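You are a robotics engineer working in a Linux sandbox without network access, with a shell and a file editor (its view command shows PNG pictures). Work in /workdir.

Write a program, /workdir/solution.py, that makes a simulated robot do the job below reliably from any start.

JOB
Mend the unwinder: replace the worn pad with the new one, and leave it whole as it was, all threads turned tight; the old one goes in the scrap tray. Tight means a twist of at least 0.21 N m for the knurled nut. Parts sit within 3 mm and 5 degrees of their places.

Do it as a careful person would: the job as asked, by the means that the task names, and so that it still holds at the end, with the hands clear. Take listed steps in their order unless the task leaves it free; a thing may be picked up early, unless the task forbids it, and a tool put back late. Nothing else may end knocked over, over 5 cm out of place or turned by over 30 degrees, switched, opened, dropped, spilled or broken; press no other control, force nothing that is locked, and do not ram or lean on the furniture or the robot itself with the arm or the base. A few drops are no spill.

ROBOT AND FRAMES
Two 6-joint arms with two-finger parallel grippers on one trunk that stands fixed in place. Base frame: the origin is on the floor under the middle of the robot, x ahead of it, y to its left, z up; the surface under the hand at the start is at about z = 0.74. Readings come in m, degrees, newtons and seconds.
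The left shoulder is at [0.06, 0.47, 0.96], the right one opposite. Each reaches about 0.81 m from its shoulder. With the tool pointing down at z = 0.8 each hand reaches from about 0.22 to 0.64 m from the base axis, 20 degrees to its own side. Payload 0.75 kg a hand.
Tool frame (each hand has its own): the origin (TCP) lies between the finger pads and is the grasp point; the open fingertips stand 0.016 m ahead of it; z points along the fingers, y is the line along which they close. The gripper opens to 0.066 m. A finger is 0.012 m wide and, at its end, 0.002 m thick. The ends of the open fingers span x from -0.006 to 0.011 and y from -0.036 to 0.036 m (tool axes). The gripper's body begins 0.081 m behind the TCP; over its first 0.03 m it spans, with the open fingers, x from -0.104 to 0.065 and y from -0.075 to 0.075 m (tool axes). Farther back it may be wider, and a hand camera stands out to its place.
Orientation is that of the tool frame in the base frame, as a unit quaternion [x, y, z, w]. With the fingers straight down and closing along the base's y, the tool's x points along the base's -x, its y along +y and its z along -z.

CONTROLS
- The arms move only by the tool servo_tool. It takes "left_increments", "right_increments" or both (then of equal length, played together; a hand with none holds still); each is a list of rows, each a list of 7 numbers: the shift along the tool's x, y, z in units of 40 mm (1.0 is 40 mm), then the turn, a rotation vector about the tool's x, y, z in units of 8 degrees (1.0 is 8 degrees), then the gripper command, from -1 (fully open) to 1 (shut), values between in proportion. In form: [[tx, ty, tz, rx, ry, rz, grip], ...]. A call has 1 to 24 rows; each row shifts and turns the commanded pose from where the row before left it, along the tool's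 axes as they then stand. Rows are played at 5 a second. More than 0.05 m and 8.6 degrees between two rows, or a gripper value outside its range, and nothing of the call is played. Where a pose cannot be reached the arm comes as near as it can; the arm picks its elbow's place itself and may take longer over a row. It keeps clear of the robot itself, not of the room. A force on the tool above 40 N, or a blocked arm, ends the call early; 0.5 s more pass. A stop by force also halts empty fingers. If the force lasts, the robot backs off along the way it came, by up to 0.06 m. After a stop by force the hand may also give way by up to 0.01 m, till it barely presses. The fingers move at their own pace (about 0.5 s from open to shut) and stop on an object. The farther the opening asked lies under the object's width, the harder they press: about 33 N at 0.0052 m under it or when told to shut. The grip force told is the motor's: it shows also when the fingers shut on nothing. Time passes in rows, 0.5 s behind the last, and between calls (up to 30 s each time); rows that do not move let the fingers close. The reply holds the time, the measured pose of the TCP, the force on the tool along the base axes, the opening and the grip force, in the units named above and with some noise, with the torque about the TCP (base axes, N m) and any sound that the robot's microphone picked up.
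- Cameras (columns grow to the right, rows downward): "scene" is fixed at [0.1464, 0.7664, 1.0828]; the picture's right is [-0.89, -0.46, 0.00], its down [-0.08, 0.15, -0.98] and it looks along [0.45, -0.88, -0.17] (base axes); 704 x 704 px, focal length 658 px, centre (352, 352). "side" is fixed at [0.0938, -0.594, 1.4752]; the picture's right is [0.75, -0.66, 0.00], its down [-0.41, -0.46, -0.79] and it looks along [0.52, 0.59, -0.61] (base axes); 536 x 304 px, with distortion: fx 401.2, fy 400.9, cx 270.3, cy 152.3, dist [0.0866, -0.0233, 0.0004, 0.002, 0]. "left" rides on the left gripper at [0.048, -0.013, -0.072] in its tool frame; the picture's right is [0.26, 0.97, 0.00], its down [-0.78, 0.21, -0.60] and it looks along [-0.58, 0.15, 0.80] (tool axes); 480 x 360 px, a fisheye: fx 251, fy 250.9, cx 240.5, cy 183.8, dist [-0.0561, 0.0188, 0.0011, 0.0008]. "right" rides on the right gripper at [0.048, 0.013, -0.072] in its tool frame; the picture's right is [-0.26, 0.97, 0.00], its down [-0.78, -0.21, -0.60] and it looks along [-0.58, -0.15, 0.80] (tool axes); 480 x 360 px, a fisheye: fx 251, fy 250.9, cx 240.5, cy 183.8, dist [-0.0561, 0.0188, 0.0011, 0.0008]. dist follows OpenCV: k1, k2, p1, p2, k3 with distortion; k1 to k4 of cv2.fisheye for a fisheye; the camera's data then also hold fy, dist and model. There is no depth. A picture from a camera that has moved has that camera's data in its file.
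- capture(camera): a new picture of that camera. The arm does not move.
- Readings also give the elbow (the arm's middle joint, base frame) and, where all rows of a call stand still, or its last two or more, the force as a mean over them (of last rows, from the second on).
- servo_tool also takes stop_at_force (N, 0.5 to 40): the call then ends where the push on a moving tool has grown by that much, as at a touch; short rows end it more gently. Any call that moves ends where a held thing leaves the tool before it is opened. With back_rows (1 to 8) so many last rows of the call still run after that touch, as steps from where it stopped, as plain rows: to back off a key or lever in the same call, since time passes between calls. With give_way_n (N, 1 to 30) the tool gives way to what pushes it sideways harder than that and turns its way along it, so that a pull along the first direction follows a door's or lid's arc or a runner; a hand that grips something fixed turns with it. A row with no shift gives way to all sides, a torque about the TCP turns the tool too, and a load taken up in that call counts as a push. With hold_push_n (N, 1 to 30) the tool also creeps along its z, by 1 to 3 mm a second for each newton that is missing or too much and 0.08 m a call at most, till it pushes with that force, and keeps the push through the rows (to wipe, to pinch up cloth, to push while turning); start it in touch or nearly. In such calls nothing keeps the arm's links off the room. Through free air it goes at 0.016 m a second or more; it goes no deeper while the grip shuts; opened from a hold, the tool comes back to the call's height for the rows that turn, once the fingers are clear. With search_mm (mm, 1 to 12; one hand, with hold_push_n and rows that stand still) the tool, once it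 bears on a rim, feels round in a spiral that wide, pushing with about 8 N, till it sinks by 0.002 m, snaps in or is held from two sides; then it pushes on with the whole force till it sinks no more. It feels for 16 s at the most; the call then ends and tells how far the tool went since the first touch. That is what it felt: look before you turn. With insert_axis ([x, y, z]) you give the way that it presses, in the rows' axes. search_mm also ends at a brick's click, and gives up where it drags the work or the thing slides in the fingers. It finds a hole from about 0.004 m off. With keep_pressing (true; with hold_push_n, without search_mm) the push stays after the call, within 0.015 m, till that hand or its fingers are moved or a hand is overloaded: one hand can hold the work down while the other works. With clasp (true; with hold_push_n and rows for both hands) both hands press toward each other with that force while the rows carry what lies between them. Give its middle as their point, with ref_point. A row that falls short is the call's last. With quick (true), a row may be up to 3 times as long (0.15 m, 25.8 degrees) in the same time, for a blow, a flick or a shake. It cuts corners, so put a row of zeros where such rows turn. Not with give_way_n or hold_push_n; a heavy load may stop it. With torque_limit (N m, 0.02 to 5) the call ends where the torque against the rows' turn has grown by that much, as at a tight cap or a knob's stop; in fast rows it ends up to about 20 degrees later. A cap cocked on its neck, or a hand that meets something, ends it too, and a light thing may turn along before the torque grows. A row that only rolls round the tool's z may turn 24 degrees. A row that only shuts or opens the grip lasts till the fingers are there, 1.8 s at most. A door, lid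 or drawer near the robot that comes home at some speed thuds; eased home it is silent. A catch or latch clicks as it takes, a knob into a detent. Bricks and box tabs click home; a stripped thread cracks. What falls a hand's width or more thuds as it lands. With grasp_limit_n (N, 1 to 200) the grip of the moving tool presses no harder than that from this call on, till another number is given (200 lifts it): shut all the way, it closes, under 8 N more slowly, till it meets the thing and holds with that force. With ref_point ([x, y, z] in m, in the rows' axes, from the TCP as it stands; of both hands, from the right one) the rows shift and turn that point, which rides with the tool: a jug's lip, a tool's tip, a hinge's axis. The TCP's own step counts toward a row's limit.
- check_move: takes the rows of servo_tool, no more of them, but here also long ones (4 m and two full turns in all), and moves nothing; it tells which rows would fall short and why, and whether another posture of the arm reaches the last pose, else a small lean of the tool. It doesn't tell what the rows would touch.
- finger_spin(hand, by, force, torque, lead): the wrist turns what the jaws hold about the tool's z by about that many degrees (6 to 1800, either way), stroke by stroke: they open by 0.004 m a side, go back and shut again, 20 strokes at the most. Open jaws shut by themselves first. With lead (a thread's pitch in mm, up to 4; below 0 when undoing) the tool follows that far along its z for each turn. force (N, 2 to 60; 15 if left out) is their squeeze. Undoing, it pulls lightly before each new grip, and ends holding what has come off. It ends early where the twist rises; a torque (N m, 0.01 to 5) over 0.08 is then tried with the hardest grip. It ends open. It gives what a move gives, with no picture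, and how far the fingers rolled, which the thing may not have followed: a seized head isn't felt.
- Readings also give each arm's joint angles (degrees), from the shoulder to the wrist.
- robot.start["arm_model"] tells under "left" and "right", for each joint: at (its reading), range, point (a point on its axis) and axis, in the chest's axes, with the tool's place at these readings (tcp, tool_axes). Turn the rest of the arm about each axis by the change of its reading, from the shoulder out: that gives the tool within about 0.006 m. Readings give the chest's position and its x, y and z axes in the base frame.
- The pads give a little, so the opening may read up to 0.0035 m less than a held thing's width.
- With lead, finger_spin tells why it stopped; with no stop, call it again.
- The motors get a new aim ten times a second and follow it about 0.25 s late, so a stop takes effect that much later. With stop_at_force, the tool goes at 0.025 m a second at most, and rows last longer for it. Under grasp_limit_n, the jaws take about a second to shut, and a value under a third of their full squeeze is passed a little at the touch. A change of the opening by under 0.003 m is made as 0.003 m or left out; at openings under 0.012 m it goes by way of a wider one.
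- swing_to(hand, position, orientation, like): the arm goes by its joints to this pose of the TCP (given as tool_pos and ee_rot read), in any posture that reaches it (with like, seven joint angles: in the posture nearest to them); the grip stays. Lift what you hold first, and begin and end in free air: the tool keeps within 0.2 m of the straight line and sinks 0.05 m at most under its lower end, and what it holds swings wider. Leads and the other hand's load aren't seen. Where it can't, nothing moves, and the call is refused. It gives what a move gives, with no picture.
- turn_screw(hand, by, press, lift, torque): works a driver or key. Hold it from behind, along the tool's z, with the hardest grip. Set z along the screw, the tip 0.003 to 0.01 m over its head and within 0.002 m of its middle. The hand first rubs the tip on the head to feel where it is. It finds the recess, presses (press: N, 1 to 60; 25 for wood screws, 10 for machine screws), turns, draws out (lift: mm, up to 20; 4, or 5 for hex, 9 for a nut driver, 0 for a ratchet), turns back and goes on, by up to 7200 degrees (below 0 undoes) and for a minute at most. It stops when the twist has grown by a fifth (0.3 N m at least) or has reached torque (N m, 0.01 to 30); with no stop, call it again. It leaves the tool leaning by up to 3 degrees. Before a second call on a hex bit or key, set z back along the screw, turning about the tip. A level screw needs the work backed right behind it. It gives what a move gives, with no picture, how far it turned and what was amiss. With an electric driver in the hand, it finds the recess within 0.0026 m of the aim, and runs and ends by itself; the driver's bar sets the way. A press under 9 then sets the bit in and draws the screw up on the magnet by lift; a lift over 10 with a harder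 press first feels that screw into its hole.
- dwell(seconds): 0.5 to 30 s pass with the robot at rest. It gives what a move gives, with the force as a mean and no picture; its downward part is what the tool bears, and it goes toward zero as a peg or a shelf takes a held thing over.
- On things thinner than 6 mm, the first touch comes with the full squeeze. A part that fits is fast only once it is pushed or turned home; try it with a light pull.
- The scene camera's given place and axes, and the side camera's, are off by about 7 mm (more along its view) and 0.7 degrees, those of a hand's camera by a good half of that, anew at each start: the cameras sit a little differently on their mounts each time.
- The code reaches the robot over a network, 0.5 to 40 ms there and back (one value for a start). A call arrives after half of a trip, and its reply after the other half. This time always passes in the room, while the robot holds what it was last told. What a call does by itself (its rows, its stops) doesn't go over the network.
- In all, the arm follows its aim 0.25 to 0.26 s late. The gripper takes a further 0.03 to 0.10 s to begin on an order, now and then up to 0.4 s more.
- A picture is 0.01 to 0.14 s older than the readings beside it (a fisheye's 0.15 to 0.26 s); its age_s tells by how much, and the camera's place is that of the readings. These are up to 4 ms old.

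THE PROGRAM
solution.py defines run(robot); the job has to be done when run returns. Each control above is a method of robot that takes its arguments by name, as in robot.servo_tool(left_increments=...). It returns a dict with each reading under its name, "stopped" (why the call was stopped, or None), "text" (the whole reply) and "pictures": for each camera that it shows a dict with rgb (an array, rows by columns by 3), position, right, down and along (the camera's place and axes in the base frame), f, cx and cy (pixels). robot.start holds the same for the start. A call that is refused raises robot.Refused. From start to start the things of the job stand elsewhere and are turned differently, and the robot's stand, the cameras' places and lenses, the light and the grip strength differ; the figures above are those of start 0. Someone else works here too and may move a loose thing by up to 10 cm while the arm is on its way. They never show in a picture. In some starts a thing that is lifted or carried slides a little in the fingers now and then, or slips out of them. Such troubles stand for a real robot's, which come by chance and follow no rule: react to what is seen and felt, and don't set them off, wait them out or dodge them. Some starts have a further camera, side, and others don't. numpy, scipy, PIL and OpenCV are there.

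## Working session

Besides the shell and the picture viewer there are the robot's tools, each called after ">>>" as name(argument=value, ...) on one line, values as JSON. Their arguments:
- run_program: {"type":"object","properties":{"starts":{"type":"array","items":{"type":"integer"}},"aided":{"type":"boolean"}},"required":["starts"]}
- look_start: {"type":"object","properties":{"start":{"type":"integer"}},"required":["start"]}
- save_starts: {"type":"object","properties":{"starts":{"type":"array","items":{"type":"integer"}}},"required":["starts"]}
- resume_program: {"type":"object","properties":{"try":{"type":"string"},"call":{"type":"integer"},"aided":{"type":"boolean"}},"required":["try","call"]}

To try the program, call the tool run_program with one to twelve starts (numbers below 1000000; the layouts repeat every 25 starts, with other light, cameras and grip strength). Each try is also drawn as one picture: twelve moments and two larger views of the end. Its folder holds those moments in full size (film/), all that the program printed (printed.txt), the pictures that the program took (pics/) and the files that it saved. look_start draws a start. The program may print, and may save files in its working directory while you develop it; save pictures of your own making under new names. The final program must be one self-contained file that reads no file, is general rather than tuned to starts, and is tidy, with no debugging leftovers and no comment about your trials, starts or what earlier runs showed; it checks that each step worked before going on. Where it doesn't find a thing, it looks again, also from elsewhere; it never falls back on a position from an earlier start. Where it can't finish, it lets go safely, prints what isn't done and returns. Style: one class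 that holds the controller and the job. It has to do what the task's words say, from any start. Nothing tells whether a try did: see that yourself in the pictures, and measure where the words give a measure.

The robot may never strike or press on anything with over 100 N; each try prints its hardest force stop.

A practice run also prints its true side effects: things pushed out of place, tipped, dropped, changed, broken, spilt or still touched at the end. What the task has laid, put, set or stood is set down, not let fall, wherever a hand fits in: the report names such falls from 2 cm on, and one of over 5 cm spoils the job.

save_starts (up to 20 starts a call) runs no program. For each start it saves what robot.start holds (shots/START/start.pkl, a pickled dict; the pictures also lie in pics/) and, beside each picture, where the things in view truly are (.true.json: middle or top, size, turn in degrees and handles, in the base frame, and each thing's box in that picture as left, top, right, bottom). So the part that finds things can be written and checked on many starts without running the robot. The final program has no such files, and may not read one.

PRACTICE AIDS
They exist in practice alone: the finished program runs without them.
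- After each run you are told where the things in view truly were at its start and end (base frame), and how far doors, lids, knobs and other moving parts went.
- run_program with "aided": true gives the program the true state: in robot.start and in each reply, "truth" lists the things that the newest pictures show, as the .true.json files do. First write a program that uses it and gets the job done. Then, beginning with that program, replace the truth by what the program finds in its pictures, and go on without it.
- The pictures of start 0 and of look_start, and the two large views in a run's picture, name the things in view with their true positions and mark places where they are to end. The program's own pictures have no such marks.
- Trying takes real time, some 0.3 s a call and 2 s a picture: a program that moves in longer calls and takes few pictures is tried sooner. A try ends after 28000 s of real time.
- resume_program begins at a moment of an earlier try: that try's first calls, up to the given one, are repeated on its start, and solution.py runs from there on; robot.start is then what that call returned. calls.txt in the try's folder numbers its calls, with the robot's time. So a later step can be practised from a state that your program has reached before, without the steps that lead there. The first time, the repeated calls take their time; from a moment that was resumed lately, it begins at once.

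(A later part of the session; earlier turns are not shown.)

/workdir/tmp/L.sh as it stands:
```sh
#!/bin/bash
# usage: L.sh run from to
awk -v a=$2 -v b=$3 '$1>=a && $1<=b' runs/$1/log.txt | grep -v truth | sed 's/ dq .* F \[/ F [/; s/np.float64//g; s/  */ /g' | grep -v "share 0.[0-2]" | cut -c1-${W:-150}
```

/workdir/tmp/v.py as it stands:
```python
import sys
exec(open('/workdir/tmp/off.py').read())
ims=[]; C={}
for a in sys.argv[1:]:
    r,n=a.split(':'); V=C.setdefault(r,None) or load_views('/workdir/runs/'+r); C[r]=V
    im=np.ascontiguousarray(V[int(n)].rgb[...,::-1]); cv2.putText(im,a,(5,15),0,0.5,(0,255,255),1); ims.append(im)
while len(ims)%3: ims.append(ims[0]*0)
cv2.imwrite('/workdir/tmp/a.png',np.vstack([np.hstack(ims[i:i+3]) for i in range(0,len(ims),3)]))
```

```bash
cd /workdir; W=200 tmp/L.sh 021_start22 33 345 | grep -E "grip_nut|<< height|servo_tool|jaws|press|feel|unscrew" | grep -v "<< grip" | cut -c1-190
```

```text
33 >> unscrew t=42
34 jaws left p [342.53 355.63 882.47] z [ 5.94 -2.61 -56.93] q [ 23.23 -2.63 130.44 -2.79 46.83 2.97] F [-3.7, 1.4, -0.2] T [0.03, -0.06, -0.04] op 0.0441 0.1
38 >> grip_nut 0.085 -2.6179938779914944 t=47
39 jaws left p [374.71 340.58 872.88] z [ 0.08 -0.17 -57.3 ] q [ 23.61 7.8 118.85 -2.93 54.32 3.17] F [0.2, 0.0, 2.8] T [0.13, 0.18, -0.04] op 0.0441 0.1
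42 << height_on_spindle 0.08404027048236606
45 jaws left p [371.93 342.87 844.8 ] z [ -0.01 -0.09 -57.3 ] q [ 23.45 10.8 121.36 -2.99 48.8 -147.4 ] F [-1.2, -0.7, 2.9] T [0.0, -0.05, -0.04] op 0.0291 32.9
46 >> grip_nut 0.08604166666666667 -2.6179938779914944 t=57
47 jaws left p [372.18 343.28 845.29] z [ 0.19 0.33 -57.29] q [ 23.62 10.74 121.33 -3.55 48.87 152.52] F [3.3, -1.3, 1.3] T [0.02, 0.25, 0.08] op 0.0441 0.0
50 << height_on_spindle 0.08496181674512215
51 jaws left p [371.25 342.74 843.14] z [ -0.25 0.29 -57.29] q [ 23.67 11.12 121.29 -3.35 48.9 -146.11] F [0.2, -0.2, 2.3] T [-0.14, 0.12, 0.08] op 0.0289 32.9
52 >> grip_nut 0.08604166666666667 -2.6179938779914944 t=68
53 jaws left p [372.15 342.9 844. ] z [ -0.15 0.05 -57.3 ] q [ 23.46 11.03 121.21 -3.03 48.9 152.98] F [2.9, -2.2, 0.7] T [0.17, 0.18, -0.03] op 0.0439 0.1
56 << height_on_spindle 0.08571862871668112
59 jaws left p [370.65 342.64 843.37] z [ -0.3 0.28 -57.29] q [ 23.71 11.04 121.36 -3.31 48.96 -146.21] F [1.7, -1.4, 5.2] T [0.01, 0.28, 0.02] op 0.0289 33.5
60 >> grip_nut 0.08676029538334779 -2.6179938779914944 t=80
61 jaws left p [371.44 344.22 844. ] z [ -0.39 0.46 -57.29] q [ 23.47 11.06 121.17 -3.43 49.29 153.65] F [2.8, -1.4, 1.2] T [0.04, 0.23, 0.06] op 0.0439 0.0
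64 << height_on_spindle 0.08728291266438781
77 jaws left p [370.48 342.51 843.34] z [ -0.44 0.23 -57.29] q [ 23.68 11.09 121.3 -3.17 49.1 -146.7 ] F [-3.6, 1.5, 0.7] T [-0.05, -0.27, -0.05] op 0.0287 33.6
78 >> grip_nut 0.08832457933105448 -2.6179938779914944 t=102
79 jaws left p [371.58 343.69 844.09] z [ -0.37 0.36 -57.29] q [ 23.49 11.06 121.14 -3.31 49.26 153.06] F [3.5, -2.0, 1.6] T [0.13, 0.2, -0.03] op 0.0437 0.1
82 << height_on_spindle 0.08873942000391977
90 jaws left p [371.17 342.7 849.46] z [ 0.31 -0.24 -57.29] q [ 23.51 9.9 121.52 -2.96 49.19 -147.12] F [4.6, -2.7, 0.6] T [-0.02, 0.07, 0.0] op 0.0289 33.5
91 >> grip_nut 0.08978108667058643 -2.6179938779914944 t=119
92 jaws left p [372.32 342.45 851.04] z [ 0.78 -0.12 -57.29] q [ 23.63 9.67 121.46 -3.3 49.09 153.29] F [4.7, -1.9, -4.8] T [-0.02, -0.23, -0.09] op 0.0439 0.1
95 << height_on_spindle 0.08914437170674072
108 jaws left p [371.24 342.77 849.72] z [ 0.4 -0.11 -57.29] q [ 23.59 9.86 121.52 -3.18 49.2 -146.64] F [3.7, -1.4, -0.7] T [-0.04, 0.13, 0.02] op 0.0287 32.9
109 >> grip_nut 0.09018603837340738 -2.6179938779914944 t=140
110 jaws left p [372.65 342.82 851.05] z [ 0.85 -0.17 -57.29] q [ 23.54 9.65 121.49 -3.27 48.99 153.29] F [5.5, -1.7, -4.5] T [-0.04, -0.19, -0.09] op 0.0435 0.1
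113 << height_on_spindle 0.09025372688308242
121 jaws left p [370.47 342.64 847.95] z [ -0.06 0.07 -57.3 ] q [ 23.65 10.25 121.38 -3.16 49.44 -146.83] F [-3.8, 1.7, 1.6] T [-0.21, -0.22, -0.06] op 0.0285 33.2
122 >> grip_nut 0.09129539354974908 -2.6179938779914944 t=157
123 jaws left p [371.71 344.34 848.52] z [ 0.02 0.38 -57.29] q [ 23.48 10.28 121.2 -3.53 49.64 153.67] F [2.3, -0.1, 1.5] T [0.03, 0.24, 0.05] op 0.0443 0.1
126 << height_on_spindle 0.09171938818346337
132 jaws left p [370.28 342.51 849.38] z [ -0.17 0.11 -57.3 ] q [ 23.68 10.1 121.24 -3.16 49.84 -147.09] F [0.7, 0.4, 3.3] T [-0.03, 0.05, 0.05] op 0.0283 32.8
133 >> grip_nut 0.09276105485013003 -2.6179938779914944 t=172
134 jaws left p [369.93 344.2 848.99] z [ -0.43 0.12 -57.29] q [ 23.37 10.14 121.28 -2.97 50.01 152.9 ] F [3.9, -0.8, 2.5] T [0.05, 0.25, 0.05] op 0.0443 0.0
137 << height_on_spindle 0.09209789528257561
144 jaws left p [369.8 342.26 848.69] z [ -0.08 -0.06 -57.3 ] q [ 23.68 10.06 121.47 -2.99 49.51 -146.87] F [-2.6, 1.2, 3.8] T [-0.11, -0.2, 0.05] op 0.0283 33.6
146 jaws left p [371.61 344.57 848.66] z [ -0.01 0.23 -57.3 ] q [ 23.36 10.21 121.25 -3.33 49.61 153.4 ] F [1.7, -0.6, 0.5] T [0.04, 0.25, 0.02] op 0.0562 0.1
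148 << unscrew None
148 CHECKPOINT unscrew ()
149 jaws left p [369.51 343.77 886.68] z [ 0.09 -0.06 -57.3 ] q [ 23.5 5.29 119.1 -3.08 56.63 0.05] F [-0.3, 0.0, -3.3] T [0.07, 0.07, -0.02] op 0.0562 0.5
156 press p [371.54 342.53 867.8 ] moved [-0.88 -0.57 -3.55] lag [-1.02 -0.48 -0.11] F [0.4, -0.8, 4.6]
157 press p [372.08 343.63 864. ] moved [ 0.54 1.1 -3.81] lag [-0.61 0.7 -0.47] F [1.2, -1.9, 3.6]
158 press p [371.8 343.17 860.5 ] moved [-0.28 -0.45 -3.49] lag [-1.03 0.33 -0.53] F [1.6, -0.6, 3.5]
159 press p [372.43 342.89 858.1 ] moved [ 0.63 -0.29 -2.4 ] lag [-0.54 0.13 0.51] F [1.7, 0.3, 3.5]
160 press p [372.78 342.68 854.48] moved [ 0.35 -0.21 -3.62] lag [-0.33 0. 0.33] F [0.6, -0.4, 4.3]
160 feel True to [373.11 342.68 854.15] short [-0.33 0. 0.33]
161 jaws left p [372.98 342.84 854.1 ] z [ 10.9 -4.62 -56.06] q [ 23.32 4.04 129.82 -2.7 35.31 2.61] F [1.9, -1.3, 4.9] T [0.04, 0.3, 0.06] op 0.0283 33.0
162 press p [371.57 342.89 860.81] moved [-1.41 0.05 6.71] lag [-1.41 0.05 2.71] F [1.1, -0.7, -8.5]
163 press p [371.68 343.06 861.28] moved [0.11 0.17 0.47] lag [-1.3 0.22 -0.82] F [-2.3, 0.8, -2.0]
164 feel False to [372.98 342.84 866.1 ] short [-0.96 0.24 -4.52]
165 jaws left p [372.37 343.55 861.67] z [ 11.07 -4. -56.07] q [ 23.67 2.85 129.45 -3.93 36.96 4.3 ] F [1.9, -0.4, 0.1] T [-0.05, 0.08, 0.05] op 0.0562 0.0
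166 >> unscrew 0.09125 t=211
167 jaws left p [370.05 343.58 899.6 ] z [ 11.18 -4.29 -56.03] q [ 23.68 -2.5 127.04 -3.51 44.57 3.79] F [-2.9, 1.0, -5.3] T [-0.03, -0.22, -0.03] op 0.0443 0.1
171 >> grip_nut 0.09125 -2.6179938779914944 t=215
172 jaws left p [374.1 342.87 872.18] z [ 0.02 0.18 -57.3 ] q [ 23.46 7.75 119.08 -3.31 54.32 3.91] F [1.9, -1.1, 3.7] T [0.06, 0.23, 0.07] op 0.0443 0.2
175 << height_on_spindle None
178 jaws left p [370.99 342.75 849.89] z [ -0.16 0.05 -57.3 ] q [ 23.57 10.1 121.11 -3.09 49.94 -147.12] F [-2.5, 0.3, 3.1] T [0.05, 0.27, 0.06] op 0.0281 32.8
179 servo_tool {} stopped stopped in row 7 (left hand): the held thing left the tool; the commanded pose is now the measured one | clock: 224.2 / left joints allow a turn about the tool's z 
179 >> grip_nut 0.09229166666666666 -2.6179938779914944 t=224
180 jaws left p [366.66 365.47 847.8 ] z [ -2.26 1.75 -57.22] q [ 20.71 9.96 121.9 -4.3 51.91 -40.75] F [-0.6, 1.0, 0.4] T [-0.16, -0.2, 0.01] op 0.0445 0.2
183 << height_on_spindle None
184 servo_tool {} stopped stopped in row 8 (left hand): the arm was blocked (hand on something outside); the commanded pose is now the measured one | clock: 229.8 / left joints allow a turn 
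185 jaws left p [374.75 343.79 854.48] z [ 1.33 -0.77 -57.28] q [ 23.04 9.09 121.47 -2.8 48.91 -146.8 ] F [0.8, -19.7, -1.0] T [-0.1, 0.31, 0.09] op 0.0283 32.1
187 jaws left p [376.78 359.39 854.12] z [ 0.86 0.21 -57.29] q [ 20.85 9.01 121.67 -3.71 49.58 153. ] F [-3.8, -8.2, 1.6] T [-0.44, 0.04, 0.06] op 0.0578 5.0
189 << unscrew None
189 CHECKPOINT unscrew (0.09125,)
190 jaws left p [382.41 377.29 893.59] z [ 2.19 0.84 -57.25] q [ 18.23 3.75 119.61 -4.89 55.94 0.5 ] F [1.5, -0.5, -3.8] T [0.03, -0.03, -0.04] op 0.0562 0.0
196 press p [373.63 342.25 867.63] moved [ 0.89 -1.32 -3.2 ] lag [ 0.79 -1.14 0.12] F [1.3, -1.2, 3.5]
197 press p [373.97 342.67 864.95] moved [ 0.34 0.41 -2.68] lag [ 1.03 -0.55 0.76] F [1.2, -0.9, 3.5]
198 press p [373.98 343.07 861.07] moved [ 0.01 0.41 -3.87] lag [0.94 0.04 0.21] F [1.1, -0.5, 3.5]
199 press p [374.18 343.17 857.96] moved [ 0.2 0.1 -3.11] lag [1.04 0.31 0.42] F [1.4, 0.4, 3.7]
200 press p [374.71 342.97 854.9 ] moved [ 0.54 -0.2 -3.06] lag [1.48 0.29 0.68] F [1.0, 0.2, 4.7]
200 feel True to [373.23 342.68 854.22] short [1.48 0.29 0.68]
202 jaws left p [372.91 342.51 854.43] z [ 10.69 -4.61 -56.1 ] q [ 23.34 4.08 129.64 -2.6 35.66 1.98] F [6.8, -3.0, -0.1] T [0.18, 0.2, -0.04] op 0.0291 32.3
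203 press p [372.64 342.46 854.47] moved [-0.26 -0.06 0.03] lag [-0.26 -0.06 -3.97] F [10.5, -4.8, -18.9]
204 press p [372.16 342.61 855.03] moved [-0.49 0.16 0.57] lag [-0.75 0.1 -7.4 ] F [12.1, -6.3, -24.4]
205 feel False to [372.91 342.51 866.43] short [ -0.67 0.09 -11.31]
206 jaws left p [372.58 343.1 855.07] z [ 10.66 -3.98 -56.15] q [ 23.64 4.03 129.5 -3.71 36.12 4.18] F [1.4, -0.5, 1.5] T [0.06, 0.24, 0.04] op 0.056 0.1
207 >> unscrew 0.09125 t=256
208 jaws left p [373.32 342.31 893.54] z [ 11.08 -4.3 -56.05] q [ 23.63 -1.14 126.79 -3.41 43.54 3.7 ] F [0.6, -0.5, -5.9] T [-0.09, -0.17, 0.01] op 0.0441 0.0
212 >> grip_nut 0.09125 -2.6179938779914944 t=261
213 jaws left p [375.04 342.91 872.73] z [ 0.03 0.07 -57.3 ] q [ 23.34 7.8 118.89 -3.18 54.41 3.39] F [1.5, 0.1, 4.1] T [0.04, 0.22, 0.05] op 0.0441 0.0
216 << height_on_spindle None
219 jaws left p [370.9 342.69 851.4 ] z [ -0.08 -0. -57.3 ] q [ 23.57 9.85 121.1 -3.06 50.11 -147.28] F [-2.7, 1.6, 3.4] T [-0.08, -0.18, -0.01] op 0.0291 33.1
220 >> grip_nut 0.09229166666666666 -2.6179938779914944 t=271
221 jaws left p [372.06 344.02 851.41] z [ 0.03 0.16 -57.3 ] q [ 23.39 9.92 121.01 -3.26 50.1 152.99] F [1.6, -0.3, 1.2] T [0.03, 0.24, 0.11] op 0.0441 0.0
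224 << height_on_spindle None
233 jaws left p [370.13 342.3 849.59] z [ -0.24 0.34 -57.29] q [ 23.84 10.15 121.12 -3.41 50.08 -146.2 ] F [1.3, -1.1, 3.9] T [0.02, 0.21, 0.03] op 0.0291 33.2
235 jaws left p [371.29 344.97 849.62] z [ -0.36 0.47 -57.29] q [ 23.37 10.24 120.97 -3.44 50.29 153.2 ] F [2.1, -0.6, 1.9] T [0.04, 0.28, 0.01] op 0.056 0.0
237 << unscrew None
237 CHECKPOINT unscrew (0.09125,)
238 jaws left p [370.25 342.84 888.07] z [ 0.14 0.01 -57.3 ] q [ 23.65 5.29 118.77 -3.18 56.93 0.35] F [1.7, 0.1, -4.4] T [-0.07, -0.15, -0.03] op 0.056 0.1
244 press p [373.12 343.41 867.73] moved [ 0.61 0.12 -3.17] lag [0.54 0.26 0.2 ] F [2.8, -0.2, 4.1]
245 press p [373.66 343.04 864.88] moved [ 0.54 -0.37 -2.85] lag [0.99 0.03 0.71] F [2.0, -0.2, 4.0]
246 press p [373.17 343.3 860.87] moved [-0.49 0.26 -4.01] lag [0.43 0.43 0.07] F [0.9, -2.3, 5.2]
247 press p [373.7 343.38 857.55] moved [ 0.53 0.08 -3.32] lag [0.88 0.65 0.11] F [-1.3, 0.5, 3.3]
248 press p [372.85 342.32 854.28] moved [-0.85 -1.06 -3.27] lag [-0.05 -0.26 0.2 ] F [0.7, -0.9, 2.4]
248 feel True to [372.9 342.58 854.08] short [-0.05 -0.26 0.2 ]
249 jaws left p [372.19 342.59 852.94] z [ 11.18 -4.39 -56.02] q [ 23.63 4.03 130.17 -3.38 34.79 4.4 ] F [2.9, -0.7, 2.6] T [0.04, 0.12, 0.04] op 0.0291 33.0
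250 press p [371.85 343.15 860. ] moved [-0.34 0.56 7.06] lag [-0.34 0.56 3.06] F [0.9, -0.1, -6.9]
251 press p [371.55 343.25 861. ] moved [-0.3 0.09 1. ] lag [-0.64 0.66 0.06] F [-5.1, 3.0, -0.3]
252 feel False to [372.19 342.59 864.94] short [-0.33 0.37 -4.23]
253 jaws left p [372.28 344.16 860.7 ] z [ 11.26 -4.31 -56.01] q [ 23.42 2.81 129.81 -3.48 36.34 3.5 ] F [2.1, -0.4, 1.8] T [0.05, 0.27, 0.05] op 0.056 0.1
254 >> unscrew 0.09125 t=312
255 jaws left p [370.82 343.26 899.72] z [ 11.82 -5.14 -55.83] q [ 23.31 -2.84 127.57 -2.57 43.44 2.7 ] F [0.7, 0.4, -7.0] T [-0.16, -0.16, 0.0] op 0.0441 0.2
260 >> grip_nut 0.09125 -2.6179938779914944 t=317
261 jaws left p [372.91 341.91 872.2 ] z [ -0.32 0.1 -57.29] q [ 23.57 7.79 119.02 -3.05 54.63 2.98] F [8.5, -3.6, -4.4] T [-0.15, -0.16, 0.04] op 0.0441 0.1
264 << height_on_spindle None
266 jaws left p [371.53 342.74 851.04] z [ 0.34 -0.06 -57.29] q [ 23.59 9.77 121.32 -3.21 49.57 -147.12] F [2.7, -0.7, 7.7] T [-0.04, 0.22, 0.0] op 0.0291 33.1
267 servo_tool {} stopped stopped in row 7 (left hand): the held thing left the tool; the commanded pose is now the measured one | clock: 325.0 / left joints allow a turn about the tool's z 
267 >> grip_nut 0.09229166666666666 -2.6179938779914944 t=325
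268 jaws left p [371.7 366.8 848.83] z [ -0.8 1.72 -57.26] q [ 20.49 9.72 121.96 -4.94 50.71 -44.5 ] F [1.4, -0.1, 1.0] T [0.06, 0.2, 0.07] op 0.0445 0.1
271 << height_on_spindle None
272 servo_tool {} stopped stopped in row 7 (left hand): the arm was blocked (hand on something outside); the commanded pose is now the measured one | clock: 330.7 / left joints allow a turn 
273 jaws left p [384.31 377.12 855.46] z [ 1.36 1.3 -57.26] q [ 18.27 9.02 121.35 -5.32 49.73 -146.93] F [-4.3, 0.8, -0.9] T [-0.12, -0.22, -0.01] op 0.0 25.5
275 jaws left p [388.09 387.3 856.91] z [ 1.74 1.66 -57.25] q [ 16.68 8.83 121.28 -5.83 49.69 152.47] F [0.3, 5.5, 1.3] T [0.03, -0.2, -0.11] op 0.0555 0.0
277 << unscrew None
277 CHECKPOINT unscrew (0.09125,)
278 jaws left p [383.93 377.03 894.41] z [ 2.16 0.98 -57.25] q [ 18.27 3.96 119.15 -5.05 56.26 0.54] F [-1.3, 0.2, -5.0] T [-0.13, -0.2, -0.01] op 0.0562 0.1
291 press p [374.02 341.91 866.69] moved [ 1.4 -1.44 -2.57] lag [ 1.29 -1.31 1.26] F [0.9, -1.6, 4.0]
292 press p [374.34 342.16 862.83] moved [ 0.32 0.25 -3.86] lag [ 1.5 -0.94 1.24] F [1.1, -1.8, 3.7]
293 press p [374.32 342.29 858.44] moved [-0.03 0.13 -4.39] lag [ 1.36 -0.67 0.68] F [1.3, 0.0, 4.1]
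294 press p [374.05 342.41 854.7 ] moved [-0.27 0.13 -3.74] lag [ 0.98 -0.42 0.78] F [1.6, 0.0, 4.0]
294 feel True to [373.07 342.84 853.92] short [ 0.98 -0.42 0.78]
296 jaws left p [373.53 342.61 852.94] z [ 11.05 -4.63 -56.03] q [ 23.36 4.24 129.89 -2.8 34.9 2.62] F [-2.9, 1.3, 1.0] T [-0.26, -0.14, 0.0] op 0.0289 33.4
297 press p [373.18 342.54 853.06] moved [-0.35 -0.07 0.12] lag [-0.35 -0.07 -3.88] F [10.1, -3.4, -24.2]
298 press p [372.36 342.62 854.08] moved [-0.82 0.08 1.02] lag [-1.16 0.01 -6.86] F [11.2, -5.3, -25.8]
299 feel False to [373.53 342.61 864.94] short [ -1.14 0.07 -10.41]
300 jaws left p [372.78 343.19 854.49] z [ 10.56 -3.98 -56.17] q [ 23.58 4.17 129.43 -3.61 36.14 4.01] F [2.8, -1.0, 0.7] T [0.08, 0.22, 0.04] op 0.0557 0.2
301 >> unscrew 0.09125 t=364
302 jaws left p [372.47 343.05 890.88] z [ 10.86 -4.79 -56.05] q [ 23.2 -0.99 127.23 -2.47 42.97 2.59] F [1.5, 0.1, -6.4] T [-0.12, -0.13, 0.0] op 0.0435 0.1
306 >> grip_nut 0.09125 -2.6179938779914944 t=369
307 jaws left p [373.79 341.34 871.94] z [ -0.37 -0.08 -57.29] q [ 23.5 7.97 118.83 -2.82 54.61 2.77] F [0.6, -0.2, 3.4] T [0.13, 0.19, -0.05] op 0.0435 0.1
310 << height_on_spindle None
314 jaws left p [369.61 342.44 849.68] z [ -0.18 -0.03 -57.3 ] q [ 23.66 9.95 121.38 -2.97 49.81 -147.21] F [3.8, -1.7, 0.2] T [0.24, 0.26, 0.03] op 0.0285 33.3
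315 >> grip_nut 0.09229166666666666 -2.6179938779914944 t=380
316 jaws left p [371.71 343.76 850.22] z [ 0.15 0.01 -57.3 ] q [ 23.4 9.95 121.26 -3.14 49.65 152.69] F [2.7, -1.8, 0.7] T [0.17, 0.21, -0.07] op 0.0435 0.1
319 << height_on_spindle None
320 jaws left p [370.79 342.84 850.3 ] z [ -0.13 -0.04 -57.3 ] q [ 23.52 9.99 121.18 -2.98 49.93 -147.12] F [-1.8, 0.2, -1.0] T [0.03, -0.08, -0.06] op 0.0285 32.7
322 jaws left p [371.97 344.31 850.58] z [ 0.11 0.1 -57.3 ] q [ 23.33 9.94 121.17 -3.23 49.8 153.47] F [2.7, 0.2, -2.1] T [-0.14, -0.14, 0.03] op 0.0564 0.1
324 << unscrew None
324 CHECKPOINT unscrew (0.09125,)
325 jaws left p [370.94 343.73 888.9 ] z [ 0.34 0.03 -57.29] q [ 23.52 5.15 118.77 -3.29 56.91 0.91] F [-0.5, 0.5, -4.8] T [-0.13, -0.12, 0.09] op 0.0564 0.1
332 press p [373.1 343.75 868.6 ] moved [-0.13 0.77 -1.53] lag [-0.16 0.8 1.69] F [1.8, -0.3, 3.8]
333 press p [373.62 342.79 864.86] moved [ 0.52 -0.96 -3.73] lag [ 0.34 -0.14 1.16] F [1.7, -0.4, 4.6]
334 press p [373.04 342.94 861.02] moved [-0.58 0.15 -3.84] lag [-0.27 0.04 0.54] F [1.0, -0.4, 3.8]
335 press p [372.56 343.5 858.45] moved [-0.48 0.57 -2.58] lag [-0.77 0.63 1.17] F [0.8, -0.9, 3.4]
336 press p [374.05 342.37 855.73] moved [ 1.48 -1.13 -2.71] lag [ 0.69 -0.47 1.67] F [-3.0, 0.7, 3.2]
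336 feel True to [373.36 342.84 854.06] short [ 0.69 -0.47 1.67]
338 jaws left p [373.01 342.93 853.8 ] z [ 10.93 -4.46 -56.07] q [ 23.41 4.09 129.82 -3.01 35.29 3.19] F [-2.7, 0.4, 1.4] T [-0.13, -0.09, 0.09] op 0.0283 33.0
339 press p [372.69 342.98 860.3 ] moved [-0.32 0.05 6.5 ] lag [-0.32 0.05 2.5 ] F [0.0, 0.0, -7.0]
340 press p [372.24 343.28 862.96] moved [-0.45 0.29 2.66] lag [-0.77 0.35 1.16] F [0.9, -0.1, -7.0]
341 press p [372.12 343.1 867.02] moved [-0.12 -0.17 4.06] lag [-0.89 0.17 1.22] F [0.1, 0.4, -7.2]
341 feel True to [373.01 342.93 865.8 ] short [-0.89 0.17 1.22]
```

```bash
cd /workdir; python3 tmp/v.py 021_start22:175 021_start22:183 021_start22:216 021_start22:264 021_start22:310 021_start22:137; W=200 tmp/L.sh 021_start9 240 252 | grep -v glide;  W=240 tmp/L.sh 021_start9 322 340
```

```text
240 settle True calls 2 err [0.65 0.66 0.59] [ 0.55 0.5 -0.02]
242 fit v242_0.jpg sight_spindle n 84 share 0.98 p [473.42 98.47 741.28] moved [-0.83 -0.03 1.58] [-0.05 0.03 -0.08]
242 >> close_on left plate [473.42 98.47 783.28] -0.7325240176919103 0.20943951023931956 t=298
244 settle True calls 2 err [0.62 0.01 1.29] [-0.39 -0.23 -0.16]
245 press p [474.79 99.73 823.19] moved [-0.15 2.06 -7.91] lag [ 0. 2.07 -2.58] F [-9.1, 8.7, 1.2]
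246 press p [473.17 99.22 815.21] moved [-1.63 -0.51 -7.98] lag [-1.47 1.56 -5.24] F [-5.2, 3.9, 1.1]
247 press p [474.67 97.78 815.39] moved [ 1.51 -1.44 0.18] lag [0.19 0.12 0.26] F [6.6, -6.1, -1.7]
248 feel False to [474.32 97.66 809.81] short [-0.16 0.27 5.18]
249 jaws left p [473.98 97.74 815.08] z [ 8.59 -7.77 -56.11] q [42.04 43.01 72.6 0.84 51.29 -0.87] F [-2.6, 1.6, -0.5] T [-0.08, -0.2, -0.04] op 0.0512 0.0
250 << close_on False
250 << pull_off None
250 >> pull_off plate t=306
251 jaws left p [472.92 99.28 845.51] z [ 8.21 -7.36 -56.23] q [42.01 40.39 71.12 0.79 55.98 -0.88] F [0.4, -0.6, -6.1] T [-0.1, -0.18, -0.03] op 0.0512 0.0
323 fit v323_0.jpg fit_part n 96 share 1.00 p [270.35 -46.25 739.69] moved [ 0.36 1.13 -0.31] [ 0.16 0.06 -0. ]
324 glide r [270.89 -45.16 803.21] err [1.51 0.41 2.73] [ 0.03 -0.02 -0.27] F [1.3, 1.8, 3.6]
326 fit v326_0.jpg fit_part n 92 share 0.96 p [270.42 -46.45 739.94] moved [ 1.67 0.2 -0.06] [ 0.1 0.3 -0. ]
326 >> close_on right worn pad [270.42 -46.45 739.94] 1.111308389283636 0.20943951023931956 t=396
327 glide r [270.96 -45.36 772.46] err [ 0.67 1.81 -1.78] [ 0.12 0.1 -0.02] F [-0.3, 0.5, 2.5]
329 settle True calls 3 err [-0.19 -0.85 -1.76] [-0.42 0.31 -0.29]
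330 press p [269.64 -47.32 766.23] moved [-1.12 -1.11 -4.46] lag [-1.19 -1.39 -0.72] F [0.8, 1.3, 3.4]
331 press p [268.3 -48.25 760.7 ] moved [-1.34 -0.92 -5.54] lag [-2.59 -2.6 -2.51] F [-3.4, -6.9, 4.2]
332 press p [268.79 -47.36 759.87] moved [ 0.49 0.88 -0.83] lag [-2.17 -2. 0.41] F [-6.2, -10.3, 10.2]
332 feel True to [270.96 -45.36 759.46] short [-2.17 -2. 0.41]
334 glide r [270.96 -45.36 758.46] err [-2.24 -1.33 1.29] [-0.44 -0.17 1.56] F [-11.0, -20.7, 19.0]
335 glide r [270.96 -45.36 758.46] err [-1.97 -1.05 1.06] [-0.19 0.13 1.09] F [-10.6, -22.1, 23.2]
337 servo_tool {} stopped stopped in row 1 (right hand): the force on the tool passed its limit at 47 N (the readings are from after the stop); the commanded pose is now the measured one | clock: 406.4 / right joints allow a turn about the 
339 glide r [270.96 -45.36 758.46] err [-0.69 -0.47 1.07] [-0.06 -0.1 -0.21] F [-5.4, -7.7, 5.1]
```

View /workdir/tmp/a.png

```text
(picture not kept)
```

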